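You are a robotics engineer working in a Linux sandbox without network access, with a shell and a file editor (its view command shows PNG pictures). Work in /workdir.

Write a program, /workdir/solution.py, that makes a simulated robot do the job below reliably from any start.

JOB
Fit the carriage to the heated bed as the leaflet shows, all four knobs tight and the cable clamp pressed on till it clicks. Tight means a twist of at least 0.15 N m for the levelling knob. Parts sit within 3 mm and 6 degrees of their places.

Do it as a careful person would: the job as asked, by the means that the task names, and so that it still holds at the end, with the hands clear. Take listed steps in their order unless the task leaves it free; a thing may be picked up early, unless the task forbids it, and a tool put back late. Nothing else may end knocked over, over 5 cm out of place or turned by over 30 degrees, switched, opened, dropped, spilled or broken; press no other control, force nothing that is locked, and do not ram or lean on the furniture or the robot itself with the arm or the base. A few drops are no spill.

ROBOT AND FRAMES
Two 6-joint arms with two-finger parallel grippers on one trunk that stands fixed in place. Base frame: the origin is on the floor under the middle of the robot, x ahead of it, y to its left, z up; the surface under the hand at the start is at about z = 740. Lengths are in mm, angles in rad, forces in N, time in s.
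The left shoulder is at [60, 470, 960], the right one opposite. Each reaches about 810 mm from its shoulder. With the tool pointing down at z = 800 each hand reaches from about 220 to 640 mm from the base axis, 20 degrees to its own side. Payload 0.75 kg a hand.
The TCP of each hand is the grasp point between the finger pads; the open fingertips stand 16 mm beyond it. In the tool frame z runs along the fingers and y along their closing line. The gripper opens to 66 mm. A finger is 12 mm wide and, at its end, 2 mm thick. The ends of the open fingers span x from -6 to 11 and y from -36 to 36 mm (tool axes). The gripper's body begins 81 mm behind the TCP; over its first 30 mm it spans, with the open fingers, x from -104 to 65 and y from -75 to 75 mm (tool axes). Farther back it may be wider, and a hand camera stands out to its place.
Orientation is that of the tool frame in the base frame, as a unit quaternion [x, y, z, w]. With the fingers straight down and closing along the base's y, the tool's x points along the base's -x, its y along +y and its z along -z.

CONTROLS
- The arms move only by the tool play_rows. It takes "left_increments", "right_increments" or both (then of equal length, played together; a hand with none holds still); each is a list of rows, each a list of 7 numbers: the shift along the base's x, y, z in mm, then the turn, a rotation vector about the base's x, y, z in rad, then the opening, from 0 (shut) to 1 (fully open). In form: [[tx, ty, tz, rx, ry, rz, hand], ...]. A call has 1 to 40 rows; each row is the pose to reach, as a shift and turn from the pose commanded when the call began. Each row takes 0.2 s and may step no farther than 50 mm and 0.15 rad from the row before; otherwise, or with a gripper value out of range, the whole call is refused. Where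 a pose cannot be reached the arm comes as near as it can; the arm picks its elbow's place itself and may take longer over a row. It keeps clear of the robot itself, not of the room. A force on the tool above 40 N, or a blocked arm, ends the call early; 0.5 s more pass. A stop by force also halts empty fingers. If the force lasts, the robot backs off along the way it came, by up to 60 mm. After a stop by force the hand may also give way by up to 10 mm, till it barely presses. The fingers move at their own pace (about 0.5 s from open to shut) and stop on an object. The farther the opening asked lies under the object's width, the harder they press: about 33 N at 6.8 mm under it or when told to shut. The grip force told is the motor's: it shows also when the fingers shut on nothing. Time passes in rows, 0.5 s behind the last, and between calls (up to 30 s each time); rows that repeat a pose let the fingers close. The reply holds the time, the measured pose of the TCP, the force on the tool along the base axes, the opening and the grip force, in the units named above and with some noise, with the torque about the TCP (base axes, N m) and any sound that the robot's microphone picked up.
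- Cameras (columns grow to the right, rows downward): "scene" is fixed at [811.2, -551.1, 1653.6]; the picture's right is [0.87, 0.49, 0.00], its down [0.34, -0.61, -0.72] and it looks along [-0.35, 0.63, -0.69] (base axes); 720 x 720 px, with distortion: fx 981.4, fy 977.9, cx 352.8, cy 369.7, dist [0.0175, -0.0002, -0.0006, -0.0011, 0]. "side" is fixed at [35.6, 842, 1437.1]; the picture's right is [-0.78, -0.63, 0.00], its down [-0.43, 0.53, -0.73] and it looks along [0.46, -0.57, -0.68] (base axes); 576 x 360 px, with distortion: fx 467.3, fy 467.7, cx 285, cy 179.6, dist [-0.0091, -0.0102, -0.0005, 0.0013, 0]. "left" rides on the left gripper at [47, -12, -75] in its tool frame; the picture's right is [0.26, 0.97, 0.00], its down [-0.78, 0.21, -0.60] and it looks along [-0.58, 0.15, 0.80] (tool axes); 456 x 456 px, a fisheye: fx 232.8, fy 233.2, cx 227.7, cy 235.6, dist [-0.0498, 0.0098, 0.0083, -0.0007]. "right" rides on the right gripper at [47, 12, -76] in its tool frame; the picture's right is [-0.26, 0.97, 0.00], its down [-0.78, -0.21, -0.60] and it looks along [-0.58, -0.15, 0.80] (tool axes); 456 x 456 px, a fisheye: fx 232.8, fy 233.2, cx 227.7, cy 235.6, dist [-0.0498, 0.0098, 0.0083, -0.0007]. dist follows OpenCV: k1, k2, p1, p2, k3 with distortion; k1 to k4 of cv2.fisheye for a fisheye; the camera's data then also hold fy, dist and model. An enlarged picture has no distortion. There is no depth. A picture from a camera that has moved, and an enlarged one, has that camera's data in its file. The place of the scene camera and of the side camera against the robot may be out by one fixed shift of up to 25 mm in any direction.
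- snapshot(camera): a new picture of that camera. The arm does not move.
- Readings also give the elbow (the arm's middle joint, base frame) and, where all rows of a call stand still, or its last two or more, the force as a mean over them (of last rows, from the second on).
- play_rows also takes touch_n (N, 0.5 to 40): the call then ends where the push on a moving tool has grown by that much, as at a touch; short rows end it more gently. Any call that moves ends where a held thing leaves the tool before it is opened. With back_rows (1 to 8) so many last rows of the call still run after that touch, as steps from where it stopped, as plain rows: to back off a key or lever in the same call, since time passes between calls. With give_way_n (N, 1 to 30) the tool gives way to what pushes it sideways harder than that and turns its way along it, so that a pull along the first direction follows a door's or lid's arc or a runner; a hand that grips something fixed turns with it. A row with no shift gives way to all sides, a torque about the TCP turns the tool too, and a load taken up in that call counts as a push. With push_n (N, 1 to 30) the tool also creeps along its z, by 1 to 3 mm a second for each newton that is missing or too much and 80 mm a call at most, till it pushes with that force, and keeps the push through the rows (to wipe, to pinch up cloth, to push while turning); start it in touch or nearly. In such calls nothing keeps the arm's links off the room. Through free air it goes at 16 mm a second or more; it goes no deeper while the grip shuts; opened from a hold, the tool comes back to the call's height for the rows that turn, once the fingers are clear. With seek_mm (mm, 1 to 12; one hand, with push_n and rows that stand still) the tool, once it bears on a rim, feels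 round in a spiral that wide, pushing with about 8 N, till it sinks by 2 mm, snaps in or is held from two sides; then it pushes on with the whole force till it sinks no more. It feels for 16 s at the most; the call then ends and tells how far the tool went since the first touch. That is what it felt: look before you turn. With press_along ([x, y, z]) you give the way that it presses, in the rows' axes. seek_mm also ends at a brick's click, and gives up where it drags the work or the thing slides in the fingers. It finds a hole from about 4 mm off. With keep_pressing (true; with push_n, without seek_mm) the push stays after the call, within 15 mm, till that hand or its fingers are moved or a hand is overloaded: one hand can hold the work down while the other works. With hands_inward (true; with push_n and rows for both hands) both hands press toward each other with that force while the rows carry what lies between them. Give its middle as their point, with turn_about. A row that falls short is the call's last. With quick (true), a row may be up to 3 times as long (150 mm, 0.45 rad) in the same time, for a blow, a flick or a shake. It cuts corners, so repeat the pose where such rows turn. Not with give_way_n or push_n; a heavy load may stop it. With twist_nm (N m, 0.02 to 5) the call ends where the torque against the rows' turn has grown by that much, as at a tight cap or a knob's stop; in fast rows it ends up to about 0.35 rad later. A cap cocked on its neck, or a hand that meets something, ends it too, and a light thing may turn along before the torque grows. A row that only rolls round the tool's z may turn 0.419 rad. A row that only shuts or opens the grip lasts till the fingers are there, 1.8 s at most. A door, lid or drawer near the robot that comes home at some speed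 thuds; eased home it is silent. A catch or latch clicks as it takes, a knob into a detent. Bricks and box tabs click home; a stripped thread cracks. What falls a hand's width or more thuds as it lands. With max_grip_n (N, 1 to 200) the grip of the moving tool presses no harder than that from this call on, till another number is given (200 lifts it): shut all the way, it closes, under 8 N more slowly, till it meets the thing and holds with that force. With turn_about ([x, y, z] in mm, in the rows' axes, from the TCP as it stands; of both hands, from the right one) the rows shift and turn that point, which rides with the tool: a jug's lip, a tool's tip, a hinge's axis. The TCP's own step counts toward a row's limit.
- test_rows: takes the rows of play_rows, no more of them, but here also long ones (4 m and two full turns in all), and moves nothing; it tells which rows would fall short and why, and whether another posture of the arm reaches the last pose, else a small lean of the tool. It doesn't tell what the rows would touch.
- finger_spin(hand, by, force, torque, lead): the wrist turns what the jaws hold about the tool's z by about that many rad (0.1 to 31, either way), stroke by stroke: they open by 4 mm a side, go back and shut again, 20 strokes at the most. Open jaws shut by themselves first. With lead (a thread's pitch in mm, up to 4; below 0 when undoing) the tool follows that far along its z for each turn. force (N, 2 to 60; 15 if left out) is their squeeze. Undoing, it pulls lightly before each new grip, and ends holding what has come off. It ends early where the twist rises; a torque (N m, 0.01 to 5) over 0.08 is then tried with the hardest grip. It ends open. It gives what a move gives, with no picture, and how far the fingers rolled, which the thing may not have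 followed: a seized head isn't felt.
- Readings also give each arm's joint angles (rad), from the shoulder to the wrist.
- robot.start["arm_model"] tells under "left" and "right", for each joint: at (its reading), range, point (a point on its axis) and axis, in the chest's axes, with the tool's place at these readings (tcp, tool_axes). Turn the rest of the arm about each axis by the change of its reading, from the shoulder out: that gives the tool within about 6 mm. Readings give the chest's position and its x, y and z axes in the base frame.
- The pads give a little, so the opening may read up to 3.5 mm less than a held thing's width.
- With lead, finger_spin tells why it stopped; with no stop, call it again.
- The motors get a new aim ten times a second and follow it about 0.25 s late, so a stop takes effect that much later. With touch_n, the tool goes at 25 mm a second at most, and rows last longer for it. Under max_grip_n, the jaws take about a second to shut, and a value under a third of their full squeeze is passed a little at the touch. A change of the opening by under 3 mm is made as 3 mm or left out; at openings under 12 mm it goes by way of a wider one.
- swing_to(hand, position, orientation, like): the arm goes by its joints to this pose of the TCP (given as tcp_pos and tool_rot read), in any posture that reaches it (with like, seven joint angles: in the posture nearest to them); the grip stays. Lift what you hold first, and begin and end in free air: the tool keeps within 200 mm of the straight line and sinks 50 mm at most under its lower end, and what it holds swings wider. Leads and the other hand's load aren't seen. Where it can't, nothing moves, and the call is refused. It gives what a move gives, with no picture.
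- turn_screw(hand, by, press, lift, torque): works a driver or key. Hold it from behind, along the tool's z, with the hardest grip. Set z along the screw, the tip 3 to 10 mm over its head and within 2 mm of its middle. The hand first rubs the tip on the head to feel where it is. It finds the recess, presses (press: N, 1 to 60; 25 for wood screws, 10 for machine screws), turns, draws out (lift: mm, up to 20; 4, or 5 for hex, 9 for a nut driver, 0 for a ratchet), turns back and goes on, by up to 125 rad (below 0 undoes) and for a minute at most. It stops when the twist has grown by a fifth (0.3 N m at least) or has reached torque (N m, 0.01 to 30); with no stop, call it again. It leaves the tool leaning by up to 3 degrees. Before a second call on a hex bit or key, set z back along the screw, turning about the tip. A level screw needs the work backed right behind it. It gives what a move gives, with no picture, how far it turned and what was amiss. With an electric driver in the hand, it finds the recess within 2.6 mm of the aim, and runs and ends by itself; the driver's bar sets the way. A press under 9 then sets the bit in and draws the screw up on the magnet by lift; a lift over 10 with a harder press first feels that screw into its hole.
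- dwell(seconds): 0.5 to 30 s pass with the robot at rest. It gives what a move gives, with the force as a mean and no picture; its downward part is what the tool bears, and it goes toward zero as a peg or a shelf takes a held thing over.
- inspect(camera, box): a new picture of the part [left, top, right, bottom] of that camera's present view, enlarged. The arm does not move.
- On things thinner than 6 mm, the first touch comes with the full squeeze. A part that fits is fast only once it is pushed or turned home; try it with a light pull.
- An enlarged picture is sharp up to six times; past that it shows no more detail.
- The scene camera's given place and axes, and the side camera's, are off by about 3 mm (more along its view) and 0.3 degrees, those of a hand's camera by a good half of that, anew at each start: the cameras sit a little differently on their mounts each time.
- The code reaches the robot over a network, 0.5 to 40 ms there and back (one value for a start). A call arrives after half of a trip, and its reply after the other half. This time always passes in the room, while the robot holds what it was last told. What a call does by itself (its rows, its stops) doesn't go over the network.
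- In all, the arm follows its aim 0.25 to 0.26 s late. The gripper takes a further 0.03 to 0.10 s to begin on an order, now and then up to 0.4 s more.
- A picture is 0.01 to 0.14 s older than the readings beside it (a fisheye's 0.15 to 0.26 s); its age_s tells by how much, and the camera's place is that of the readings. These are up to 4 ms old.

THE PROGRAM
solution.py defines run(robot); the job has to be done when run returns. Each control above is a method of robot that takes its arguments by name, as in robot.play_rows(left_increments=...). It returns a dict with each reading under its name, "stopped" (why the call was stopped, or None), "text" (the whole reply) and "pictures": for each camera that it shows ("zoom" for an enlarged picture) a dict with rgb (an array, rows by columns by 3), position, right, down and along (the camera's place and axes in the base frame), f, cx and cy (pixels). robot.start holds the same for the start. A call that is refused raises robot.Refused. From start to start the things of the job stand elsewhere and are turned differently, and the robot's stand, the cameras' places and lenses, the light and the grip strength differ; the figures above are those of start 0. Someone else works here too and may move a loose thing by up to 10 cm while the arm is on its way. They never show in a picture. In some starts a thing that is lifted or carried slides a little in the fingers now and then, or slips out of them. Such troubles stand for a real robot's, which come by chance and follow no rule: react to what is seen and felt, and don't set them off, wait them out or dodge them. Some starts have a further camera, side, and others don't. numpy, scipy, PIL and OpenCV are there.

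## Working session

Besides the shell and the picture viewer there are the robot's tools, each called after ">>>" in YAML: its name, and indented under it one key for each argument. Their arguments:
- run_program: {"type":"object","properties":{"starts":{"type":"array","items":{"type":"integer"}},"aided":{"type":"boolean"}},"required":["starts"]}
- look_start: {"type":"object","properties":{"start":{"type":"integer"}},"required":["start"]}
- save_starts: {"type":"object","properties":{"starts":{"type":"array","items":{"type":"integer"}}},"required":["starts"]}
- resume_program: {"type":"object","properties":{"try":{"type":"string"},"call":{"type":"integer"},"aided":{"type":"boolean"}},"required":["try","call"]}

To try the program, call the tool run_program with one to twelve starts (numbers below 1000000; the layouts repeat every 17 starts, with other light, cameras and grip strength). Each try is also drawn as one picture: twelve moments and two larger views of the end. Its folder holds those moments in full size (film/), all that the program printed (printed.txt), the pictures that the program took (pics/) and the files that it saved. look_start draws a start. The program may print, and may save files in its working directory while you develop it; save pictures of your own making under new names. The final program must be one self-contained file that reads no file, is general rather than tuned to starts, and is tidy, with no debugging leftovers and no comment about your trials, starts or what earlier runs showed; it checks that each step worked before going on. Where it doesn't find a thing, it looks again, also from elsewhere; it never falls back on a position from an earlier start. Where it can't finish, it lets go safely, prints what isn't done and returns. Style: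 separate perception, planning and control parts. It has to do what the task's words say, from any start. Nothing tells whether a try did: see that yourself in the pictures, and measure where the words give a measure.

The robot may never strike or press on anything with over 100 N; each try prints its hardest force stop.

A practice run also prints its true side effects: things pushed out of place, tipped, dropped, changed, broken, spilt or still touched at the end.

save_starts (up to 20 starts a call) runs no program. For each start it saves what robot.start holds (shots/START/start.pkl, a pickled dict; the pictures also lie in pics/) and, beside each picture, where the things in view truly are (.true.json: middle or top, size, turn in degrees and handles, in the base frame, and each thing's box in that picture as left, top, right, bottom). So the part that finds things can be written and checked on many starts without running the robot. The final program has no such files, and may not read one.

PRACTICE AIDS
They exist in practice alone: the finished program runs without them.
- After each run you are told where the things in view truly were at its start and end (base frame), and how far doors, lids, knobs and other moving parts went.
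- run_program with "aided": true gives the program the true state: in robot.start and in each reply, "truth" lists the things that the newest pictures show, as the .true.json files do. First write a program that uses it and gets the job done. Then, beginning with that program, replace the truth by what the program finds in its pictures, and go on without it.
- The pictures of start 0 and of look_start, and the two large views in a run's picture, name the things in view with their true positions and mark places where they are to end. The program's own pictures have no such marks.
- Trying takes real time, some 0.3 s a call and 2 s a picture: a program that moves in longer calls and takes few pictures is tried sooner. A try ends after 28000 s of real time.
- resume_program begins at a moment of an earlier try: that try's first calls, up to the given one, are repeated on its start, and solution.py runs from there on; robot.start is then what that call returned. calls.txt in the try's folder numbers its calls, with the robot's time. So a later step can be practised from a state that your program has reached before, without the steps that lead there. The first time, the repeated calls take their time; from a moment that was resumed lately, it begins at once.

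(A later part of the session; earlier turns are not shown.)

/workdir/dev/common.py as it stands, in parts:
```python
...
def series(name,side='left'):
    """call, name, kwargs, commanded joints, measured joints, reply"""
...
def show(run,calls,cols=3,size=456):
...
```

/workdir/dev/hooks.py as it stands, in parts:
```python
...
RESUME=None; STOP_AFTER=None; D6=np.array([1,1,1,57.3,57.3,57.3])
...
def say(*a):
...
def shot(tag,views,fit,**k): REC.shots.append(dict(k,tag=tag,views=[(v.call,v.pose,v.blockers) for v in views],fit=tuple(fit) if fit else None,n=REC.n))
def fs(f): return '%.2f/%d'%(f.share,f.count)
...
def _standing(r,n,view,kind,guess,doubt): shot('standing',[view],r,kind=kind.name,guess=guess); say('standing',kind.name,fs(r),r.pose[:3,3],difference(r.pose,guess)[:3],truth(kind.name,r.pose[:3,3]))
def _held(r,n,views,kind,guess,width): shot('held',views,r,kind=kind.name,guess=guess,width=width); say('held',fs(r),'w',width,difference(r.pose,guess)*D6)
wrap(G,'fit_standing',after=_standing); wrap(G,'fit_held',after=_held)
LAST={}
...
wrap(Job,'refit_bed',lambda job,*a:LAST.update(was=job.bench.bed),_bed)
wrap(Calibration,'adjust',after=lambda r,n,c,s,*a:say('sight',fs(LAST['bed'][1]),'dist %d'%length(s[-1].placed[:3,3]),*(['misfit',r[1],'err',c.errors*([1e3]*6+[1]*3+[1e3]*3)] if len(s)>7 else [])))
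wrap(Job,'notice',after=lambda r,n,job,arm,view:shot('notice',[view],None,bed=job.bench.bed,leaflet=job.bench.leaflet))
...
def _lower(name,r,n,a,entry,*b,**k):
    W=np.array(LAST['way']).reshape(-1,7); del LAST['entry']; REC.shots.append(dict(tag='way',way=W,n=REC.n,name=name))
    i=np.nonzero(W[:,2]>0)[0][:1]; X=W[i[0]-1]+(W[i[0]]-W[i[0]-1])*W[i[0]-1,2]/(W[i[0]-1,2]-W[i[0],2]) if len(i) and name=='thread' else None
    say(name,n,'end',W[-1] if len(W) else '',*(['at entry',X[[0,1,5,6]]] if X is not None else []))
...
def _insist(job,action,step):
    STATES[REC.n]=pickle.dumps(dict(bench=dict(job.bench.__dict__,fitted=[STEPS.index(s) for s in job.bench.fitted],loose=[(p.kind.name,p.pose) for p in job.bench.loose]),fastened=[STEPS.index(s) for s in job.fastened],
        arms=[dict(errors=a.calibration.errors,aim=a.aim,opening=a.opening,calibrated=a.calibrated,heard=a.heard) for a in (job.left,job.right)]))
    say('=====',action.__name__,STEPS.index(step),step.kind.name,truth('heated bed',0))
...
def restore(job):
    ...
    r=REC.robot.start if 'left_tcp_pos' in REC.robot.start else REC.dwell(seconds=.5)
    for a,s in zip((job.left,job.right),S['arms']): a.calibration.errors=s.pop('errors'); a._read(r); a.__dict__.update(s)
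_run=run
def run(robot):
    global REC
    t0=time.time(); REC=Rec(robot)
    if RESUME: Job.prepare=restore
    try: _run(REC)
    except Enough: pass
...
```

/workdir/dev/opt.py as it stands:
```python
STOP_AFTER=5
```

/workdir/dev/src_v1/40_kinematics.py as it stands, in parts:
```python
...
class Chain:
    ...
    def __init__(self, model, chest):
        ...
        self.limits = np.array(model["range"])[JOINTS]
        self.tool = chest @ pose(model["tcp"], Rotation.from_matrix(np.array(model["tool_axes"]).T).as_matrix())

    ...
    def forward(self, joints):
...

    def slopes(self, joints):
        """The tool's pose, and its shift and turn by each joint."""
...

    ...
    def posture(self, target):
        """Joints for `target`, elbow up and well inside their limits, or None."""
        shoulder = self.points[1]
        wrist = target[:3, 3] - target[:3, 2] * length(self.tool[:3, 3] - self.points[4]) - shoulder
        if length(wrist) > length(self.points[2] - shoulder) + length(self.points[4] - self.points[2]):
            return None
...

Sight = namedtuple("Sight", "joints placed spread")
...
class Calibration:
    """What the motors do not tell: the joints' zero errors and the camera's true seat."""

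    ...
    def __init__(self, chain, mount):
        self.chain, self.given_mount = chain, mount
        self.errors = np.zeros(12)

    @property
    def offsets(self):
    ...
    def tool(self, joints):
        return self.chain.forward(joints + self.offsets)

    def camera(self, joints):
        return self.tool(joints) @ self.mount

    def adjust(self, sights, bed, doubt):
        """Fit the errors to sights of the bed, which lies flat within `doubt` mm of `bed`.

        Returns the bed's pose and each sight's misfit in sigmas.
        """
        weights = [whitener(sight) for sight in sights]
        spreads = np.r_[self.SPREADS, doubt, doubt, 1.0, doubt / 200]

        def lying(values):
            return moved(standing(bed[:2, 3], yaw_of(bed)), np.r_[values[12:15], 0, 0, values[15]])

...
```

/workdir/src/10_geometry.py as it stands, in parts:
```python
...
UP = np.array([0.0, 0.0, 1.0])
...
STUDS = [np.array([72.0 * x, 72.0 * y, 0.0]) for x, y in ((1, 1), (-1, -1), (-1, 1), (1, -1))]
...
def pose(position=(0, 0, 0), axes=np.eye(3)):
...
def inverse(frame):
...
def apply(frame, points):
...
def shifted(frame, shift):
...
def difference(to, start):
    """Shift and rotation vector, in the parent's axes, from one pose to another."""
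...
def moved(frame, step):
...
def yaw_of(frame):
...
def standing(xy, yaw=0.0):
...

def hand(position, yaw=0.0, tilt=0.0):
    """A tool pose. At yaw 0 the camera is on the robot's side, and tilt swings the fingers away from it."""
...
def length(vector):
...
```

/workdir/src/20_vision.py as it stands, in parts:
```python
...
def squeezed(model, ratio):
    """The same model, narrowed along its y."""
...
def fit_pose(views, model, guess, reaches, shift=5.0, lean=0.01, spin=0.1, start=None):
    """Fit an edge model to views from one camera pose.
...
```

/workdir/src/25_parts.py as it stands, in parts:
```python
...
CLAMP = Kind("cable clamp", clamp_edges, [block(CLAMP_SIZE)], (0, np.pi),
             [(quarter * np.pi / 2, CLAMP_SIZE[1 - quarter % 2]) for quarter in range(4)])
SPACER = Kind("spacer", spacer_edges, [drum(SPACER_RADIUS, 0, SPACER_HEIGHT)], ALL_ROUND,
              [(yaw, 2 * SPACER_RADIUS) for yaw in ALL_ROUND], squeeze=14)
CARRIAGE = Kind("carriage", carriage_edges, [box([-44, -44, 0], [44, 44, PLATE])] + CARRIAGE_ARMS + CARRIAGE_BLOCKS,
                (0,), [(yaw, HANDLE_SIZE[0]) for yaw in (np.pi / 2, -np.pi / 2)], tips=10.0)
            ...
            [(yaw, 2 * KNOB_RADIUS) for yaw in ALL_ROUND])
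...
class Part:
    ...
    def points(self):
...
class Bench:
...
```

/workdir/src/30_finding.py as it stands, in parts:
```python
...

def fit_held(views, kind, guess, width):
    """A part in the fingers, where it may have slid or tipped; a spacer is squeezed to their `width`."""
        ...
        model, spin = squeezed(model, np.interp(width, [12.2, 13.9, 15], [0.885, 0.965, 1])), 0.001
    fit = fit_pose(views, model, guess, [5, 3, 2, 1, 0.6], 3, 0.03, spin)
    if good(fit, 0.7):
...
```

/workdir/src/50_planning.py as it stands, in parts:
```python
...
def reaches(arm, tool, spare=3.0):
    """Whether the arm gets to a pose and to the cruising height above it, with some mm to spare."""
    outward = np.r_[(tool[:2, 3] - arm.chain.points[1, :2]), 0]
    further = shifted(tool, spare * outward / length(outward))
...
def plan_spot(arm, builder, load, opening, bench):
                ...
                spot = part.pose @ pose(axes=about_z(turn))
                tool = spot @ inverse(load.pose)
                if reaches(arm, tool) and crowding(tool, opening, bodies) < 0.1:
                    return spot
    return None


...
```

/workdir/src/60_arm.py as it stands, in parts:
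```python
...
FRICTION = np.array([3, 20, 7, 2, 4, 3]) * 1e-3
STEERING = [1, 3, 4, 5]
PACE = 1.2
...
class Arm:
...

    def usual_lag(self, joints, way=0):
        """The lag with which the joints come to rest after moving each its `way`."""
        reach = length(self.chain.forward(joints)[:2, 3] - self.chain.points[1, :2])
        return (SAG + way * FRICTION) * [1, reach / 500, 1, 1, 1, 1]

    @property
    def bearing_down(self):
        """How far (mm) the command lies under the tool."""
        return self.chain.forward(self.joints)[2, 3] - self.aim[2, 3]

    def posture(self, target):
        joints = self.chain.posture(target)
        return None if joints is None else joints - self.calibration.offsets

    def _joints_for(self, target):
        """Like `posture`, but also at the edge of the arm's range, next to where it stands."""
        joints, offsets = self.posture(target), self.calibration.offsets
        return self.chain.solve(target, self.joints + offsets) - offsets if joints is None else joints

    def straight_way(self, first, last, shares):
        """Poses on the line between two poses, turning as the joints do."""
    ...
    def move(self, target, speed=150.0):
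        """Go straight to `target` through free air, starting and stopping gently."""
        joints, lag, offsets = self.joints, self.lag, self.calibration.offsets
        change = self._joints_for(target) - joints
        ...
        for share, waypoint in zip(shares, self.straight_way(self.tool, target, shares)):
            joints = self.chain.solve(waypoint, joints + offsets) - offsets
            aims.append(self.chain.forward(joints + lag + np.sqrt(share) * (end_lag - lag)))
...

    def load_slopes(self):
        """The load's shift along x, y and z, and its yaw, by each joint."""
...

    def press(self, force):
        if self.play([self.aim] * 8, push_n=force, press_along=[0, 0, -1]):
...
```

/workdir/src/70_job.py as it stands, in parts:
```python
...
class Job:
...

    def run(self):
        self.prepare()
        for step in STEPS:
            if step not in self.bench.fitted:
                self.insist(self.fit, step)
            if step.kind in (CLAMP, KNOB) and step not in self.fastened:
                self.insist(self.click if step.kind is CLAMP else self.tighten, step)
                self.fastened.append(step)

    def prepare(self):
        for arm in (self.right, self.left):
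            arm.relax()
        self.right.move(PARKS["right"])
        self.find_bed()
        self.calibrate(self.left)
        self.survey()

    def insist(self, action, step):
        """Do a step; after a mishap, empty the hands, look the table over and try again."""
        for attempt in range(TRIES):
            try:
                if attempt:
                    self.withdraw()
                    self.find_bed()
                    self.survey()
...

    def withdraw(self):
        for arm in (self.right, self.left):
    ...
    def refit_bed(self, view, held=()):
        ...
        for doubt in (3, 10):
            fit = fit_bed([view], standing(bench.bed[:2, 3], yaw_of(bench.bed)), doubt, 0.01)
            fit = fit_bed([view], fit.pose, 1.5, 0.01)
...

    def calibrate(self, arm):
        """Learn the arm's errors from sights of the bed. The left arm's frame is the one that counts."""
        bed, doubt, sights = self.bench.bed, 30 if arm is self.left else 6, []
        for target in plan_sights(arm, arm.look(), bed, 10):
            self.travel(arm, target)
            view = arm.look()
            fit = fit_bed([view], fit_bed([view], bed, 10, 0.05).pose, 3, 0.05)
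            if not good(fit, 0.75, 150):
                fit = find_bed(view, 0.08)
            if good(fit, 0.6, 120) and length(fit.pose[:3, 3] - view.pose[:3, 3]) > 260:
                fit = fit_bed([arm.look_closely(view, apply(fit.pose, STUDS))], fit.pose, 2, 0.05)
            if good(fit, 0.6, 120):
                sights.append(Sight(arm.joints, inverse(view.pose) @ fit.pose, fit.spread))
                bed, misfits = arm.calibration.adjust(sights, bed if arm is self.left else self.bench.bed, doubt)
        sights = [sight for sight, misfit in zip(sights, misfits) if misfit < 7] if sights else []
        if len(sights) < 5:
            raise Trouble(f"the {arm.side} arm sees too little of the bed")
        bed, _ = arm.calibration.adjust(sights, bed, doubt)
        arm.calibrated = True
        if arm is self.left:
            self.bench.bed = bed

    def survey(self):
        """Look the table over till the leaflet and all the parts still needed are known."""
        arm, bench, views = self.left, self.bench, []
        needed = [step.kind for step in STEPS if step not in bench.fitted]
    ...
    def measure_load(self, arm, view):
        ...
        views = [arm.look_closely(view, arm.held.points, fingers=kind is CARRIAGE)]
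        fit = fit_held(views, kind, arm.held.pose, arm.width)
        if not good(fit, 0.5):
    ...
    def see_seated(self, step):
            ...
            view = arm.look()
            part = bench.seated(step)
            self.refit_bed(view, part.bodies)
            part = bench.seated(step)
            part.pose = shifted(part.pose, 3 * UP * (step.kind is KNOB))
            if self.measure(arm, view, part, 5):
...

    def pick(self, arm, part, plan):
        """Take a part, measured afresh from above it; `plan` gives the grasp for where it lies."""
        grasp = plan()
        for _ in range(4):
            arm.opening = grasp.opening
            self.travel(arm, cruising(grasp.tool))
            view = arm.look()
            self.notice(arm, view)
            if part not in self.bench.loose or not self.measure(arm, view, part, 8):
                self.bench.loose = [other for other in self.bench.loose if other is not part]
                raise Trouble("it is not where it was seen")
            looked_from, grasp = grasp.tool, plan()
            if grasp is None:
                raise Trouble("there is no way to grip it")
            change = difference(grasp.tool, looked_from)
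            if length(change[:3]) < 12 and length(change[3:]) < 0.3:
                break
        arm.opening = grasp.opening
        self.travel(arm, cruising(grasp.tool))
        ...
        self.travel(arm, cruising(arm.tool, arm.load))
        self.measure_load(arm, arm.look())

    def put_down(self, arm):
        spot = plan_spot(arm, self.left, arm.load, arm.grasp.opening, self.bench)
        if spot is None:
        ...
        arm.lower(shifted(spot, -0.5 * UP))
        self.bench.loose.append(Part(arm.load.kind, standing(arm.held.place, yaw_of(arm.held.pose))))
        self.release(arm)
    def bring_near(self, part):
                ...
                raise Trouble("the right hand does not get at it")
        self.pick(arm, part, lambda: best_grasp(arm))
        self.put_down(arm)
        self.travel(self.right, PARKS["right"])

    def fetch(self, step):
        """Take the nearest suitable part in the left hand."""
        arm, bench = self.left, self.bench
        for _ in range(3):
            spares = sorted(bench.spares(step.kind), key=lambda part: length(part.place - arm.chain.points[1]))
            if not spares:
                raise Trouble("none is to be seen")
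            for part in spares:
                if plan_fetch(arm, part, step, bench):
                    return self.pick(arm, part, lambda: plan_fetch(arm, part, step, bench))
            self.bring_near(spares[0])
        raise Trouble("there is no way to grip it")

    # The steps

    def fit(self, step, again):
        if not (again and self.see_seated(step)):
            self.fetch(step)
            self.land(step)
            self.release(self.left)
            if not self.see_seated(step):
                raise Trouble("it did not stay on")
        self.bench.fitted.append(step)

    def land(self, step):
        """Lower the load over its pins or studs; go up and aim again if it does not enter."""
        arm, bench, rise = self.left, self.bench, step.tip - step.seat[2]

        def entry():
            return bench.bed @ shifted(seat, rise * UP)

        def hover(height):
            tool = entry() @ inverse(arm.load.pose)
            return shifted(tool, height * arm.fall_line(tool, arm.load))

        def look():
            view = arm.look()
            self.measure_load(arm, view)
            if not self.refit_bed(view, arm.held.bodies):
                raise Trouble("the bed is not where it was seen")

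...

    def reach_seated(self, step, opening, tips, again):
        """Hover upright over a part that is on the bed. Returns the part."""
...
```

```bash
cd /workdir && python3 - <<'E'
def sub(s,a,b):
    assert a in s, a
    return s.replace(a,b)
def between(s,a,b,new):
    i=s.index(a); j=s.index(b,i); return s[:i]+new+s[j:]
p='src/40_kinematics.py'; s=open(p).read()
s=sub(s,'''        self.errors = np.zeros(12)
''','''        self.errors = np.zeros(12)
        self.base = np.eye(4)
''')
s=sub(s,'''        return self.chain.forward(joints + self.offsets)

    def camera(self, joints):
        return self.tool(joints) @ self.mount
''','''        return self.base @ self.chain.forward(joints + self.offsets)

    def camera(self, joints):
        return self.tool(joints) @ self.mount

    def posture(self, target):
        joints = self.chain.posture(inverse(self.base) @ target)
        return None if joints is None else joints - self.offsets

    def solve(self, target, joints):
        return self.chain.solve(inverse(self.base) @ target, joints + self.offsets) - self.offsets
''')
s=sub(s,'''"""What the motors do not tell: the joints' zero errors and the camera's true seat."""''','''"""What the motors do not tell: the joints' zero errors, the camera's seat, and how the two arms' frames differ."""''')
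s=sub(s,'''def adjust(self, sights, bed, doubt):
        """Fit the errors to sights of the bed, which lies flat within `doubt` mm of `bed`.

        Returns the bed's pose and each sight's misfit in sigmas.
        """''','''def adjust(self, sights, bed):
        """Fit the errors to sights of the bed, which lies flat near `bed`. Returns its pose and the sights' misfits."""''')
s=sub(s,"np.r_[self.SPREADS, doubt, doubt, 1.0, doubt / 200]","np.r_[self.SPREADS, 30, 30, 1.0, 0.15]")
s=sub(s,"moved(standing(bed[:2, 3], yaw_of(bed)), ","moved(levelled(bed), ")
s=sub(s,'''        self.tool = chest @''','''        self.shoulder = self.points[1]
        self.tool = chest @''')
s=sub(s,'''        shoulder = self.points[1]
        wrist = target[:3, 3] - target[:3, 2] * length(self.tool[:3, 3] - self.points[4]) - shoulder
        if length(wrist) > length(self.points[2] - shoulder)''','''        wrist = target[:3, 3] - target[:3, 2] * length(self.tool[:3, 3] - self.points[4]) - self.shoulder
        if length(wrist) > length(self.points[2] - self.shoulder)''')
s=sub(s,'''    def slopes(self, joints):''','''    def reach(self, joints):
        return length(self.forward(joints)[:2, 3] - self.shoulder[:2])

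    def slopes(self, joints):''')
open(p,'w').write(s)

p='src/10_geometry.py'; s=open(p).read()
s=sub(s,'''def hand(position''','''def levelled(frame):
    return standing(frame[:2, 3], yaw_of(frame))


def hand(position''')
open(p,'w').write(s)

p='src/30_finding.py'; s=open(p).read()
s=between(s,'def fit_held(','    fit = fit_pose(views, model, guess','''def fit_held(views, kind, guess):
    """A part in the fingers, where it may have slid or tipped. They squeeze a spacer a little."""
    model, spin = (squeezed(kind.edges, 0.96), 0.001) if kind is SPACER else (kind.edges, 0.1)
''')
open(p,'w').write(s)

p='src/50_planning.py'; s=open(p).read()
s=sub(s,"arm.chain.points[1, :2]","arm.chain.shoulder[:2]")
s=sub(s,'''                tool = spot @ inverse(load.pose)
                if reaches(arm, tool) and crowding(tool, opening, bodies) < 0.1:
                    return spot
''','''                tool = spot @ inverse(load.pose)
                lift = max(0.0, 1 - clearance(tool, opening, [])[1]) * UP
                if reaches(arm, tool) and crowding(shifted(tool, lift), opening, bodies) < 0.1:
                    return shifted(spot, lift)
''')
open(p,'w').write(s)

p='src/60_arm.py'; s=open(p).read()
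s=between(s,'    def usual_lag(','    def straight_way(','''    def usual_lag(self, joints, way=0):
        """The lag with which the joints come to rest after moving each its `way`."""
        return (SAG + way * FRICTION) * [1, self.chain.reach(joints) / 500, 1, 1, 1, 1]

    @property
    def bearing_down(self):
        """How hard (N) the tool bears on something, by the shoulder's lag; the force readings are much noisier."""
        return (self.lag - self.usual_lag(self.joints, 1))[1] * SHOULDER_STIFFNESS / self.chain.reach(self.joints)

    def posture(self, target):
        return self.calibration.posture(target)

    def _joints_for(self, target):
        """Like `posture`, but also at the edge of the arm's range, next to where it stands."""
        joints = self.posture(target)
        return self.calibration.solve(target, self.joints) if joints is None else joints

''')
s=sub(s,"joints, lag, offsets = self.joints, self.lag, self.calibration.offsets","joints, lag = self.joints, self.lag")
s=sub(s,"joints = self.chain.solve(waypoint, joints + offsets) - offsets","joints = self.calibration.solve(waypoint, joints)")
s=between(s,'    def load_slopes(','    def press(','''    def load_slopes(self, joints):
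        """The load's shift along x, y and z, and its yaw, by each joint."""
        tool, slopes = self.chain.slopes(joints + self.calibration.offsets)
        return np.vstack([slopes[:3] + np.cross(slopes[3:].T, tool[:3, :3] @ self.load.place).T, slopes[5]])

    def above(self, place, height):
        """The tool's pose from which the shoulder alone sinks the load by `height` to `place`."""
        tool = place @ inverse(self.load.pose)
        fall = self.load_slopes(self._joints_for(tool))[:3, 1]
        return shifted(tool, height * fall / fall[2])

    def thread(self, entry, depth):
        """Bring the load through `entry` till it is `depth` mm past it or bears on something.

        A joint that starts to move does so with a jump. So the shoulder alone
        lowers the load, and the wrist, whose jumps count least, steers it.
        """
        lever = self.load.kind.radius if len(self.load.kind.turns) < 3 else 0.0
        for attempt in range(90):
            error = difference(entry, self.held.pose)[[0, 1, 2, 5]]
            height = -error[2]
            if height <= -depth or self.bearing_down > 4:
                return
            slopes = self.load_slopes(self.joints)[:, STEERING]
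            steps = np.linalg.solve(slopes, error * [1, 1, height > 0, lever > 0])
            misses = np.abs(steps[1:]) * np.r_[length(slopes[:2, 1:3].T), 0.7 * lever]
            slack = max(1.0, attempt / 25)
            lag = self.lag
            if height < 0 or length(misses) < 0.5 * slack + 0.2 * max(0.0, height - 3):
                lag[1] -= PACE / slopes[2, 0]
            lag[3:] += np.clip(0.6 * steps[1:], -0.006, 0.006) * (misses > 0.28 * slack)
            self.swing(self.joints + np.r_[lag[:3], np.clip(lag[3:], -0.018, 0.018)])
        raise Trouble("the hand does not get to its place")

    def lower(self, to, pace=PACE):
        """Sink the load steadily till it is at `to` or bears on something."""
        for _ in range(40):
            error, force = difference(to, self.held.pose), self.bearing_down
            if error[2] >= 0 or force > 6:
                return
            self.nudge(np.r_[np.clip(0.25 * error[:2], -0.4, 0.4) * (force < 2), -pace])

''')
s=sub(s,"STEERING =","SHOULDER_STIFFNESS = 206e3\nSTEERING =")
open(p,'w').write(s)

p='src/70_job.py'; s=open(p).read()
s=between(s,'    def run(self):','    def withdraw(self):','''    def run(self):
        for arm in (self.right, self.left):
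            arm.relax()
        self.right.move(PARKS["right"])
        self.find_bed()
        self.calibrate(self.left)
        self.survey()
        for step in STEPS:
            self.insist(self.carry_out, step)

    def insist(self, action, step):
        """Do a step; after a mishap, empty the hands, look the table over and try again."""
        for attempt in range(TRIES):
            try:
                if attempt:
                    self.withdraw()
                    self.find_bed()
                    self.survey()
                return action(step, attempt > 0)
            except Trouble as trouble:
                print(f"{step.kind.name}: {trouble}")
        raise Trouble(f"the {step.kind.name} could not be fitted")

''')
s=between(s,'    def calibrate(self, arm):','    def survey(','''    def calibrate(self, arm):
        """Learn the arm's errors from sights of the bed. The left arm's frame is the one that counts."""
        bed, sights, misfits = self.bench.bed, [], []
        for target in plan_sights(arm, arm.look(), bed, 10):
            self.travel(arm, target)
            view = arm.look()
            fit = fit_bed([view], fit_bed([view], bed, 10, 0.05).pose, 3, 0.05)
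            if not good(fit, 0.75, 150):
                fit = find_bed(view, 0.08)
            if good(fit, 0.6, 120) and length(fit.pose[:3, 3] - view.pose[:3, 3]) > 260:
                fit = fit_bed([arm.look_closely(view, apply(fit.pose, STUDS))], fit.pose, 2, 0.05)
            if good(fit, 0.6, 120):
                sights.append(Sight(arm.joints, inverse(view.pose) @ fit.pose, fit.spread))
                bed, misfits = arm.calibration.adjust(sights, bed)
        sights = [sight for sight, misfit in zip(sights, misfits) if misfit < 7]
        if len(sights) < 5:
            raise Trouble(f"the {arm.side} arm sees too little of the bed")
        bed, _ = arm.calibration.adjust(sights, bed)
        arm.calibrated = True
        if arm is self.left:
            self.bench.bed = bed
        else:
            arm.calibration.base = levelled(self.bench.bed) @ inverse(levelled(bed))

''')
s=sub(s,"fit_bed([view], standing(bench.bed[:2, 3], yaw_of(bench.bed)), doubt, 0.01)","fit_bed([view], levelled(bench.bed), doubt, 0.01)")
s=sub(s,"fit_held(views, kind, arm.held.pose, arm.width)","fit_held(views, kind, arm.held.pose)")
s=sub(s,'''            part = bench.seated(step)
            part.pose = shifted(''','''            part = bench.seated(step)
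            if step.kind is not CARRIAGE and shows_gone(view, colour_masks(view.rgb), part):
                break
            part.pose = shifted(''')
s=between(s,'    def pick(self','        arm.opening = grasp.opening\n        self.travel(arm, cruising(grasp.tool))\n        self.close_on','''    def pick(self, arm, part, plan):
        """Take a part, measured afresh from above it; `plan` gives the grasp. Tells whether it was still to be had."""
        grasp = plan()
        for _ in range(4):
            arm.opening = grasp.opening
            self.travel(arm, cruising(grasp.tool))
            view = arm.look()
            self.notice(arm, view)
            if part not in self.bench.loose or not self.measure(arm, view, part, 8):
                self.bench.loose = [other for other in self.bench.loose if other is not part]
                return False
            looked_from, grasp = grasp.tool, plan()
            if grasp is None:
                return False
            change = difference(grasp.tool, looked_from)
            if length(change[:3]) < 12 and length(change[3:]) < 0.3:
                break
''')
s=sub(s,'''        self.measure_load(arm, arm.look())

''','''        self.measure_load(arm, arm.look())
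        return True

''')
s=sub(s,"Part(arm.load.kind, standing(arm.held.place, yaw_of(arm.held.pose)))","Part(arm.load.kind, levelled(arm.held.pose))")
s=sub(s,'''        self.pick(arm, part, lambda: best_grasp(arm))
        self.put_down(arm)
''','''        if self.pick(arm, part, lambda: best_grasp(arm)):
            self.put_down(arm)
''')
s=between(s,'    def fetch(self','    def reach_seated(','''    def fetch(self, step):
        """Take the nearest suitable part in the left hand."""
        arm, bench = self.left, self.bench
        for _ in range(8):
            if not bench.spares(step.kind):
                self.survey()
            spares = sorted(bench.spares(step.kind), key=lambda part: length(part.place - arm.chain.shoulder))
            if not spares:
                raise Trouble("none is to be seen")
            part = next((part for part in spares if plan_fetch(arm, part, step, bench)), None)
            if part is None:
                self.bring_near(spares[0])
            elif self.pick(arm, part, lambda: plan_fetch(arm, part, step, bench)):
                return
        raise Trouble("there is no way to grip it")

    # The steps

    def carry_out(self, step, again):
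        if step not in self.bench.fitted:
            self.fit(step, again)
        if step.kind in (CLAMP, KNOB):
            (self.click if step.kind is CLAMP else self.tighten)(step, again)
            self.fastened.append(step)

    def fit(self, step, again):
        if not (again and self.see_seated(step)):
            self.fetch(step)
            self.land(step)
            self.release(self.left)
            if not self.see_seated(step):
                raise Trouble("it did not stay on")
        self.bench.fitted.append(step)

    def land(self, step):
        """Lower the load over its pins or studs; go up and aim again if it does not enter."""
        arm, bench, rise = self.left, self.bench, step.tip - step.seat[2]
        misjudged = np.zeros(3)

        def entry():
            return shifted(bench.bed @ shifted(seat, rise * UP), misjudged)

        def look():
            view = arm.look()
            self.measure_load(arm, view)
            if not self.refit_bed(view, arm.held.bodies):
                raise Trouble("the bed is not where it was seen")

        for _ in range(8):
            seat = plan_seat(arm, arm.load, arm.grasp.opening, step, bench)
            if seat is None:
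                raise Trouble("it cannot be fitted as it is held")
            self.travel(arm, cruising(arm.above(entry(), HOVER), arm.load))
            look()
            arm.settle(arm.above(entry(), HOVER), across=2.0, upright=2.0, turn=0.02)
            look()
            error = difference(arm.above(entry(), HOVER), arm.tool)
            if length(error[:2]) > 4 or length(error[3:]) > 0.04 or error[2] > HOVER - 4:
                continue
            arm.thread(entry(), 4.0)
            look()
            error = difference(entry(), arm.held.pose)
            if error[2] > 2.5 and length(error[:2]) < 2.5:
                if step.kind is not KNOB:
                    arm.lower(bench.bed @ shifted(seat, 1.5 * UP), 2.4 if rise > 10 else PACE)
                return
            # The height at which it met the tip tells how far its distance from the camera was misjudged.
            sight = arm.held.place - arm.calibration.camera(arm.joints)[:3, 3]
            misjudged = sight / sight[2] * np.clip(misjudged[2] - error[2], -2, 3)
        raise Trouble("it does not go on")

''')
open(p,'w').write(s)

p='dev/hooks.py'; s=open(p).read()
s=sub(s,"def _held(r,n,views,kind,guess,width): shot('held',views,r,kind=kind.name,guess=guess,width=width); say('held',fs(r),'w',width,","def _held(r,n,views,kind,guess): shot('held',views,r,kind=kind.name,guess=guess); say('held',fs(r),")
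s=sub(s,"dict(errors=a.calibration.errors,","dict(errors=a.calibration.errors,base=a.calibration.base,")
s=sub(s,"a.calibration.errors=s.pop('errors');","a.calibration.errors=s.pop('errors'); a.calibration.base=s.pop('base',np.eye(4));")
s=sub(s,"    if RESUME: Job.prepare=restore\n","    if RESUME and Job.run is _jobrun: Job.run=resumed\n")
s=sub(s,"_run=run\n","_run=run; _jobrun=Job.run\ndef resumed(job):\n    restore(job); todo=[s for s in STEPS if s not in job.bench.fitted or (s.kind in (CLAMP,KNOB) and s not in job.fastened)]\n    for step in todo: job.insist(job.carry_out,step)\n")
s=sub(s,"*(['misfit',r[1],'err',c.errors*([1e3]*6+[1]*3+[1e3]*3)] if len(s)>7 else [])))","'%.1f'%r[1][-1],*(['misfit',r[1].round(1),'err',(c.errors*([1e3]*6+[1]*3+[1e3]*3)).round(1)] if len(s)<=LAST.get('ns',0) else []),LAST.update(ns=len(s) if len(s)>LAST.get('ns',0) else 0) or ''))")
s=sub(s,"if len(i) and name=='thread' else None","if len(i) and i[0] and name=='thread' else None")
open(p,'w').write(s)
E
./build.sh dev/hooks.py dev/opt.py
```

```text
1764 solution.py
```

>>> run_program:
  starts: [29,18]
  aided: true

```text
start 29: the program ran to its end; ended at 1757 s after 1891 calls; force stops 0; side effects: none; picture: runs/026_start29/film.png
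truly, at the start (base frame, mm): heated bed middle [426.0, 304.0, 758.0], turned -87.0 degrees; bed carriage middle [436.0, 539.0, 752.0], turned -99.0 degrees; silicone spacer middle [369.0, 101.0, 749.0], turned -67.0 degrees; silicone spacer middle [364.0, 40.0, 749.0], turned -88.0 degrees; silicone spacer middle [301.0, -17.0, 749.0], turned -66.0 degrees; silicone spacer middle [374.0, -74.0, 749.0], turned -73.0 degrees; cable clamp middle [409.0, -21.0, 747.0], turned -83.0 degrees; levelling knob middle [415.0, 105.0, 747.0], turned -91.0 degrees; levelling knob middle [314.0, 156.0, 747.0], turned -103.0 degrees; levelling knob middle [525.0, 139.0, 747.0], turned -60.0 degrees; levelling knob middle [477.0, 67.0, 747.0], turned -84.0 degrees; terminal block middle [370.0, -280.0, 750.0], turned -90.0 degrees; plug-in relay middle [370.0, -335.0, 751.0], turned -90.0 degrees; leaflet middle [714.0, 203.0, 873.0], turned -81.0 degrees; plug-in relay middle [370.0, -390.0, 751.0], turned -90.0 degrees
truly, at the end (base frame, mm): heated bed middle [426.0, 302.0, 758.0], turned -86.0 degrees; bed carriage middle [413.0, 300.0, 773.0], turned -86.0 degrees; silicone spacer middle [491.0, 234.0, 752.0], turned -110.0 degrees; silicone spacer middle [336.0, 367.0, 752.0], turned -34.0 degrees; silicone spacer middle [479.0, 378.0, 752.0], turned -113.0 degrees; silicone spacer middle [347.0, 223.0, 752.0], turned 75.0 degrees; cable clamp middle [491.0, 307.0, 750.0], turned -86.0 degrees; levelling knob middle [415.0, 105.0, 747.0], turned -91.0 degrees; levelling knob middle [314.0, 156.0, 747.0], turned -103.0 degrees; levelling knob middle [525.0, 139.0, 747.0], turned -60.0 degrees; levelling knob middle [477.0, 67.0, 747.0], turned -84.0 degrees; plug-in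 relay middle [370.0, -390.0, 751.0], turned -90.0 degrees; plug-in relay middle [370.0, -335.0, 751.0], turned -90.0 degrees; leaflet middle [714.0, 203.0, 873.0], turned -81.0 degrees; terminal block middle [370.0, -280.0, 750.0], turned -90.0 degrees; main board middle [490.0, -370.0, 752.0], turned -90.0 degrees
spacer: it does not go on
spacer: it does not go on
spacer: it did not stay on
spacer: it did not stay on
spacer: it does not go on
calls 1891 real 2149 s

start 18: the program ran to its end; ended at 1877 s after 1730 calls; force stops 1, the hardest at 40 N; side effects: none; picture: runs/026_start18/film.png
truly, at the start (base frame, mm): heated bed middle [516.0, 291.0, 758.0], turned -94.0 degrees; bed carriage middle [383.0, 510.0, 752.0], turned -76.0 degrees; silicone spacer middle [317.0, 120.0, 749.0], turned -86.0 degrees; silicone spacer middle [304.0, 82.0, 749.0], turned -76.0 degrees; silicone spacer middle [427.0, -25.0, 749.0], turned -109.0 degrees; silicone spacer middle [351.0, -54.0, 749.0], turned -126.0 degrees; cable clamp middle [546.0, -42.0, 747.0], turned -104.0 degrees; levelling knob middle [409.0, 117.0, 747.0], turned -73.0 degrees; levelling knob middle [347.0, 168.0, 747.0], turned -75.0 degrees; levelling knob middle [489.0, 123.0, 747.0], turned -99.0 degrees; levelling knob middle [589.0, 141.0, 747.0], turned -68.0 degrees; terminal block middle [370.0, -280.0, 750.0], turned -90.0 degrees; leaflet middle [803.0, 314.0, 873.0], turned -77.0 degrees; plug-in relay middle [370.0, -335.0, 751.0], turned -90.0 degrees
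truly, at the end (base frame, mm): heated bed middle [528.0, 288.0, 758.0], turned -94.0 degrees; bed carriage middle [383.0, 510.0, 752.0], turned -76.0 degrees; silicone spacer middle [471.0, 421.0, 747.0], turned 92.0 degrees; silicone spacer middle [582.0, 212.0, 752.0], turned -117.0 degrees; silicone spacer middle [427.0, -25.0, 749.0], turned -109.0 degrees; silicone spacer middle [377.0, 362.0, 749.0], turned -162.0 degrees; cable clamp middle [593.0, 283.0, 750.0], turned -94.0 degrees; levelling knob middle [409.0, 117.0, 747.0], turned -73.0 degrees; levelling knob middle [347.0, 168.0, 747.0], turned -75.0 degrees; levelling knob middle [489.0, 123.0, 747.0], turned -99.0 degrees; levelling knob middle [589.0, 141.0, 747.0], turned -68.0 degrees; plug-in relay middle [370.0, -390.0, 751.0], turned -90.0 degrees; plug-in relay middle [370.0, -335.0, 751.0], turned -90.0 degrees; terminal block middle [370.0, -280.0, 750.0], turned -90.0 degrees; main board middle [490.0, -370.0, 752.0], turned -90.0 degrees; controller casing middle [490.0, -530.0, 769.0], turned -90.0 degrees
spacer: the bed is not where it was seen
spacer: it did not stay on
spacer: it does not go on
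spacer: it lies askew in the fingers
spacer: it cannot be fitted as it is held
spacer: it does not go on
spacer: it does not go on
Stopped: the spacer could not be fitted
Not done: spacer not fitted, spacer not fitted, spacer not fitted, carriage not fitted, knob not fitted, knob not fitted, knob not fitted, knob not fitted
calls 1730 real 2144 s
```

```bash
cd /workdir; grep -E "=====|thread|TROUBLE|lower| !" runs/026_start29/trace.txt | cut -c1-130 | head -64
```

```text
[46 100]===== carry_out 0 cable clamp T(426,304,758 y-87 t0)
[101 156]  thread 27 end [ 0.63 -0.24 4.07 -0.98 -1.31 0.62 1.73] at entry [0.06 0. 0.49 1.11]
[106 159]  lower 3 end [ 0.41 -0.18 0.03 -0.94 -1.68 0.62 3.01]
[124 180]  ! play_rows {'push_n': 23, 'press_along': [0, 0, -1]} None snap
[128 185]===== carry_out 1 spacer T(428,304,758 y-87 t0)
[195 248]  thread 42 end [-0.42 0.26 -1.33 -0.93 -0.66 0.21 4.38]
[225 270]  thread 15 end [ 0.88 -0.43 4.34 -0.7 -1.59 -0.01 -0.7 ] at entry [ 0.75 -0.44 -0.01 0.3 ]
[251 290]  thread 11 end [-1.65 0.34 -4.02 -0.52 -0.3 0.45 4.44]
[310 333]  thread 39 end [ 0.96 -0.58 5.17 -0.95 -0.95 0.17 0.02] at entry [-0.7 -0.28 0.09 -2.8 ]
[327 347]  lower 15 end [-0.64 -0.08 -0.75 -1.2 -1.25 -0.05 6.45]
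[332 351]===== carry_out 2 spacer T(428,303,758 y-87 t0)
[386 406]  thread 30 end [ 0.43 -0. 0.23 -0.62 -1.8 -0.39 5.46] at entry [ 0.31 0.05 -0.39 4.61]
[410 423]  thread 12 end [ 0.22 0.04 0.49 -0.39 -1.91 -0.17 5.53] at entry [-0.15 0.12 -0.18 2.92]
[430 438]  thread 7 end [-1.76 0.54 -3.23 -0.43 -1.13 -0.26 4.13]
[449 452]  thread 5 end [-2.65 0.69 -6.17 -0.12 -0.27 -0.21 4.6 ]
[473 470]  thread 9 end [-0.79 0.83 -2.77 -0.48 -0.96 0.23 4.07]
[497 487]  thread 10 end [-1.7 0.22 -2.6 -0.19 -0.99 0.15 4.35]
[516 501]  thread 5 end [-3.94 1.54 -6.79 -0.03 -0.41 -0.26 4.36]
[556 530]  thread 27 end [ 1.57 -0.34 3.21 -0.88 -2.08 0.21 4.1 ] at entry [-1.49 1.36 -0.13 0.62]
[558 530]  TROUBLE in land it does not go on
[570 544]   lower 9 end [-0.35 -0.41 -1.85 -0.04 0.56 -0.27 7.13]
[627 621]  thread 13 end [ 0.11 0.13 0.11 -0.5 -1.94 -0.02 5.22] at entry [ 0.17 0.12 -0.03 2.84]
[652 639]  thread 12 end [ 0.35 -0.35 0.59 -0.22 -1.65 -0.18 4.07] at entry [ 0.29 -0.13 -0.13 0.77]
[674 654]  thread 9 end [-1.34 0.26 -2.23 -0.52 -1.37 0.23 4.35]
[691 667]  thread 3 end [-4.61 0.71 -7.96 -0.16 -0.13 -0.14 4.2 ]
[716 684]  thread 11 end [ 1.34 -0.66 1.96 -0.93 -1.49 0.19 4.25] at entry [ 0.26 -0.43 0.1 2.14]
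[741 702]  thread 10 end [ 0.2 -0.17 0.12 -1.02 -1.52 0.13 4.79] at entry [ 0.21 -0.16 0.12 2.62]
[760 716]  thread 5 end [-2.92 0.92 -5.92 -0.03 -0.26 -0.19 5.27]
[785 734]  thread 13 end [ 0.24 -0.21 1.09 -1.06 -2.29 -0.09 4.65] at entry [-0.18 -0.01 -0.09 3.15]
[787 734]  TROUBLE in land it does not go on
[797 746]   lower 7 end [-1.38 -0.74 -3.94 -0.04 0.39 -0.07 6.07]
[865 832]  thread 23 end [ 0.35 0.1 0.02 -0.62 -1.85 -0.43 5.2 ] at entry [ 0.44 0. -0.42 0.42]
[899 857]  thread 21 end [-0.2 -0.21 0.52 -0.4 -1.36 -0.18 6.18] at entry [ 0.21 -0.16 -0.24 0.16]
[929 878]  thread 16 end [-0.18 -0.14 0.33 -0.36 -1.78 -0.25 6.39] at entry [-0.32 -0.1 -0.26 2.65]
[945 890]  thread 1 end [-5.98 1.79 -9.51 0.13 0.41 -0.1 4.81]
[966 905]  thread 7 end [-2.08 1.01 -5.11 -0.22 -0.76 0.09 4.21]
[1008 936]  thread 27 end [ 0.55 -0.43 2.87 -0.51 -1.98 0.06 4.14] at entry [-0.13 -0.28 0.05 1.87]
[1012 938]  lower 2 end [ -1.68 1.82 -29.12 -0.23 -1.94 -0.27 8.16]
[1067 1009]  thread 14 end [-2.48 0.95 -4.15 0.16 -1.13 -0.3 4.49]
[1106 1038]  thread 26 end [ 0.3 -0.86 3.72 -1.04 -1.85 -0.28 5.02] at entry [ 0.06 0.06 -0.01 2.66]
[1109 1040]  lower 1 end [ -1.02 1.13 -30.19 -0.76 -1.84 -0.14 8.91]
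[1162 1109]  thread 13 end [ 0.29 0.11 0.19 -0.46 -1.92 -0.45 5.46] at entry [ 0.18 0.23 -0.44 2.52]
[1195 1134]  thread 20 end [ 0.21 0.24 -0.01 -0.56 -2.01 -0.71 5.33]
[1237 1166]  thread 28 end [ 0.41 -0.54 1.15 -0.55 -2.03 -0.19 5.41] at entry [-0.75 0.1 -0.17 -0.41]
[1250 1175]  thread 0 end
[1283 1199]  thread 19 end [ 1.06 -0.55 0.72 -0.63 -1.7 -0.1 4.51] at entry [ 0.55 -0.24 -0.1 0.44]
[1319 1226]  thread 22 end [ 1.05 -0.83 3.16 -0.92 -2.45 -0.3 4.35] at entry [-0.1 0.07 -0.27 0.58]
[1334 1238]  lower 13 end [-1.59 1. 0.26 -1.1 -1.96 -0.45 0.9 ]
[1339 1242]===== carry_out 3 spacer T(427,304,758 y-87 t0)
[1383 1293]  thread 18 end [ 1.21 -0.09 5.63 -0.26 -1.23 -0.24 3.35] at entry [-1.03 0.39 -0.13 0.03]
[1397 1304]  lower 12 end [ 1.09 0.31 -0.79 -1.39 -1.23 -0.03 6.54]
[1402 1308]===== carry_out 4 spacer T(426,304,758 y-86 t0)
[1454 1367]  thread 13 end [-0.03 0.27 -0.43 -0.7 -1.42 -0.09 4.02]
[1479 1386]  thread 12 end [-0.12 0.01 0.32 -1.01 -1.1 0.06 4.28] at entry [-0.07 0.33 0.16 1.84]
[1509 1408]  thread 16 end [-0.16 0.2 0.27 -0.56 -1.31 -0.05 5.39] at entry [0.02 0.1 0.21 0.18]
[1536 1427]  thread 14 end [-0.28 -0.19 0.02 -0.8 -1.22 0.13 4.55] at entry [-0.05 -0.29 0.11 1.26]
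[1570 1452]  thread 21 end [-0.1 -0.1 -0.07 -0.53 -1.52 -0.37 4.14]
[1598 1472]  thread 15 end [-0.13 0.25 0.13 -0.77 -1.11 0.06 4.8 ] at entry [0.03 0.15 0.05 1.14]
[1634 1498]  thread 22 end [ 0.25 0.29 0.55 -0.61 -1.34 -0.1 5.48] at entry [-0.03 0.3 -0.05 1.02]
[1636 1498]  TROUBLE in land it does not go on
[1651 1515]   lower 12 end [ 0.9 -0.09 -1.69 0.05 0.04 0.34 6.93]
[1703 1586]  thread 14 end [-0.23 0.54 -0.29 -0.73 -1.3 -0.11 4.67]
[1730 1605]  thread 14 end [ 0.83 -1.2 4.88 -1.34 -1.24 0.32 0.12] at entry [ 0.35 -0.86 0.38 0.02]
[1746 1618]  lower 14 end [-0.66 -0.24 2.13 -0.96 -1.4 0.4 4.96]
```

```bash
cd /workdir && sed -n '/^\[332 /,/^\[520 /p' runs/026_start29/trace.txt | cut -c1-130 | head -60; python3 - <<'E'
exec(open('/workdir/dev/common.py').read())
arm,S=series('026_start29')
for (n,f,k,c,m,r),(n0,_,_,c0,m0,r0) in zip(S[1:],S):
    if 404<=n<=450: print(n,f[:2],arm.chain.forward(m)[:3,3].round(1),'lag',np.round((c-m)*1e3,0),'Fz',r['left_ft_force'][2],r['left_grip_width'])
show('026_start29',[388,412,432,451,629,654])
E
```

```text
[332 351]  standing spacer 0.91/95 [488.33 227.32 745.2 ] [-0.1 0.19 1.9 ] T(491,234,752 y-111 t0)
[332 351]===== carry_out 2 spacer T(428,303,758 y-87 t0)
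[332 351] pick left [359.44 33.44 740.6 ]
[335 355]  standing spacer 1.00/104 [359.02 34.8 742.14] [-0.42 1.36 1.54] T(364,40,749 y-88 t0)
[342 364]   settle 6 [0.58 0.26 0.91]
[343 366]  gripped left 14.7 tilt 0.00 open 31 yaw -0.81
[346 368]  held 0.77/80 [-0.99 -0.42 -0.5 -0.2 -0.19 0. ]
[346 368] land
[350 379]  held 0.65/68 [ 0.01 0.01 -0.05 0.04 -0.1 -0. ]
[350 379]  bed True 0.87/643 [1.25 0.17 0.42 0.03 0.64 0.13]
[354 384]  settle 4 [-0.6 1.49 1.31]
[356 384]  held 0.67/70 [-0.02 -0. -0.03 -0.07 0.01 0.01]
[356 384]  bed True 0.82/579 [ 0.31 -0.39 0.09 -0.04 -0. -0.1 ]
[386 406]  thread 30 end [ 0.43 -0. 0.23 -0.62 -1.8 -0.39 5.46] at entry [ 0.31 0.05 -0.39 4.61]
[388 406]  held 0.66/69 [ 0.04 -0.02 0.1 0.09 0.06 -0. ]
[388 406]  bed True 0.82/492 [-0.05 0.23 -0.01 -0.01 0.04 0.02]
[392 409]  held 0.65/68 [ 0. 0.01 -0.01 0. -0.08 -0. ]
[392 409]  bed True 0.85/636 [ 0.09 -0.29 -0.14 0.01 -0.06 0. ]
[396 414]  settle 4 [0.19 1.25 1.75]
[398 414]  held 0.67/70 [-0.01 -0.01 -0.04 -0.09 -0.01 -0. ]
[398 414]  bed True 0.85/594 [-0.57 0.16 0.4 -0.02 0.1 -0.02]
[410 423]  thread 12 end [ 0.22 0.04 0.49 -0.39 -1.91 -0.17 5.53] at entry [-0.15 0.12 -0.18 2.92]
[412 423]  held 0.66/69 [ 0.01 0.01 0.04 0.08 0.05 -0. ]
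[412 423]  bed True 0.86/492 [ 0.24 0.04 -0.3 -0. -0.04 -0.01]
[416 426]  held 0.68/71 [ 0.01 -0.01 -0.03 -0.1 -0.15 0. ]
[416 426]  bed True 0.86/655 [ 0.11 0.17 -0.07 0.01 -0.06 0.03]
[421 432]  settle 5 [0.26 0.21 0.61]
[423 432]  held 0.67/70 [ 0.02 -0.02 0.06 0.04 0.06 -0. ]
[423 432]  bed True 0.83/591 [ 0.03 -0.26 0.16 0.03 -0.01 -0.01]
[430 438]  thread 7 end [-1.76 0.54 -3.23 -0.43 -1.13 -0.26 4.13]
[432 438]  held 0.70/73 [-0.03 0.03 -0.08 -0.08 -0.07 0. ]
[432 438]  bed True 0.82/518 [-0.38 0.19 -0.09 -0.01 0.09 0.01]
[436 441]  held 0.66/69 [ 0.01 -0. 0.03 0.06 0.03 -0. ]
[436 441]  bed True 0.86/642 [ 0.31 0.17 0.06 0.06 -0.11 -0.03]
[442 448]  settle 6 [0.88 0.25 1.99]
[444 448]  held 0.68/71 [-0. -0.02 0.01 -0.04 0.04 0. ]
[444 448]  bed True 0.86/629 [ 0.01 -0.27 -0.05 -0.05 0.08 0.02]
[449 452]  thread 5 end [-2.65 0.69 -6.17 -0.12 -0.27 -0.21 4.6 ]
[451 452]  held 0.69/72 [-0.01 0.01 -0.03 -0.02 -0.05 0. ]
[451 452]  bed True 0.85/570 [-0. 0.42 -0.09 -0.03 0.04 -0. ]
[455 455]  held 0.66/69 [ 0.01 -0. 0.02 0.04 0.01 -0. ]
[455 455]  bed True 0.85/655 [-0.19 -0.42 0.17 0.01 -0.12 -0.05]
[462 463]  settle 7 [ 0.13 -0.67 1.32]
[464 463]  held 0.64/67 [ 0.01 -0.02 0.05 0.04 0.06 -0. ]
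[464 463]  bed True 0.84/621 [ 0.08 0.19 -0.18 0.02 0.08 0.04]
[473 470]  thread 9 end [-0.79 0.83 -2.77 -0.48 -0.96 0.23 4.07]
[475 470]  held 0.67/70 [-0.03 0.02 -0.07 -0.08 -0.04 0. ]
[475 470]  bed True 0.86/541 [ 0.02 -0.09 0.03 -0.04 0.02 0.01]
[479 473]  held 0.66/69 [ 0.01 -0.01 0.04 0.05 0.03 -0. ]
[479 473]  bed True 0.85/666 [ 0.03 -0.36 0.26 -0.02 -0.02 -0. ]
[485 480]  settle 6 [0.76 0.38 1.52]
[487 480]  held 0.67/70 [ 0. -0.01 0.03 -0. 0.04 -0. ]
[487 480]  bed True 0.84/623 [ 0.1 0.24 -0.42 0.06 -0.01 -0. ]
[497 487]  thread 10 end [-1.7 0.22 -2.6 -0.19 -0.99 0.15 4.35]
[499 487]  held 0.67/70 [-0.01 0.01 -0.04 -0.05 -0.03 0. ]
[499 487]  bed True 0.82/539 [-0.23 0.11 0.36 0. 0.03 -0. ]
[503 490]  held 0.66/69 [-0.01 0.01 -0.03 -0.01 -0.01 0. ]
[503 490]  bed True 0.84/651 [ 0.02 0.23 -0.17 -0.02 -0.01 -0.01]
[509 497]  settle 6 [-0.14 -0.42 0.74]
[511 497]  held 0.66/69 [ 0.03 -0.02 0.08 0.09 0.05 0.01]
404 sw [343.  368.3 802.1] lag [ 2. -2. -4. -6.  3.  2.] Fz 3.0 14.4
405 sw [342.5 368.4 801.1] lag [ 2. -2. -4. -7.  2.  6.] Fz 3.7 14.4
406 sw [341.9 368.7 799.9] lag [ 2. -2. -4. -6.  3.  7.] Fz 3.1 14.4
407 sw [341.6 368.8 799.4] lag [ 2.  1. -4. -6.  3.  7.] Fz 5.2 14.4
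408 sw [341.2 369.1 798.3] lag [ 3.  1. -4. -6.  3.  7.] Fz 3.2 14.4
409 sw [340.7 369.3 797.3] lag [ 3.  1. -4. -6.  3.  7.] Fz 6.1 14.4
410 sw [340.5 369.3 797.1] lag [ 3.  5. -4. -6.  3.  7.] Fz 9.6 14.4
413 pl [341.1 370.  818.9] lag [  1. -31. -14.   2.  10.   2.] Fz -10.5 14.4
414 pl [348.  367.3 820.4] lag [  2. -30.  -1.   3.  -5.  -2.] Fz -5.4 14.4
417 pl [350.9 365.9 819.8] lag [ -1. -13.   3.   2.  -6.  -4.] Fz 1.5 14.4
418 pl [349.8 366.5 816.8] lag [ 0. -0. -0.  2. -2. -4.] Fz 5.7 14.4
419 pl [347.7 367.2 811.8] lag [ 0.  0. -2.  2. -1. -5.] Fz 3.1 14.4
420 pl [347.  367.3 809.4] lag [ 0.  1. -3.  2.  2. -2.] Fz 4.5 14.4
421 pl [346.3 367.7 807.8] lag [ 1. -1. -2.  2. -2. -2.] Fz 4.5 14.4
424 sw [346.  367.6 807.1] lag [ 0.  1. -2. -4. -1.  5.] Fz 2.7 14.4
425 sw [345.4 368.  806.1] lag [ 1.  2. -3. -2.  0.  5.] Fz 5.3 14.4
426 sw [345.1 368.1 804.8] lag [ 1.  1. -2. -1.  1.  2.] Fz 6.0 14.4
427 sw [344.4 368.5 803.8] lag [ 1.  2. -3.  1.  2.  2.] Fz 6.0 14.4
428 sw [344.  368.5 802.8] lag [ 1.  3. -3.  4.  2.  2.] Fz 4.8 14.4
429 sw [342.9 368.5 801.2] lag [-0.  1. -3.  6.  2. -9.] Fz 4.5 14.4
430 sw [342.5 368.6 800.5] lag [-1.  3. -3.  6.  2. -9.] Fz 3.7 14.4
433 pl [343.  368.2 819.4] lag [ -1. -34.  -6.   1.  -1.  -0.] Fz -10.4 14.4
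434 pl [346.6 367.1 820.7] lag [  1. -30.  -4.   0. -11.  -5.] Fz -5.7 14.4
437 pl [350.3 365.4 820.8] lag [ -3. -14.  -1.  -1. -10.  -7.] Fz 1.2 14.4
438 pl [353.1 364.3 820.7] lag [-3. -1.  4. -2. -6. -1.] Fz 5.0 14.4
439 pl [349.4 366.1 819.3] lag [-2. -3. -0. -1. -1. -0.] Fz 3.6 14.4
440 pl [349.2 366.1 815.5] lag [-2. -2.  2. -2. -2.  2.] Fz 7.4 14.4
441 pl [348.7 366.7 813.2] lag [-0. -2.  3. -2. -2.  2.] Fz 6.4 14.4
442 pl [348.  366.9 812.3] lag [ 1. -0.  3. -3. -4.  3.] Fz 5.7 14.4
445 sw [347.1 367.5 810.9] lag [ 2.  2. -2. -6.  3.  3.] Fz 5.9 14.4
446 sw [346.1 367.8 808.8] lag [-1. -1. -2.  6.  3. -7.] Fz 4.6 14.4
447 sw [344.9 367.3 807.5] lag [-1. -1. -2.  4.  1. -2.] Fz 3.3 14.4
448 sw [344.7 367.4 807.2] lag [-1.  2. -2.  3. -1. -3.] Fz 4.6 14.4
449 sw [344.3 367.7 806.5] lag [-1.  4. -2.  4. -2. -3.] Fz 5.5 14.4
```

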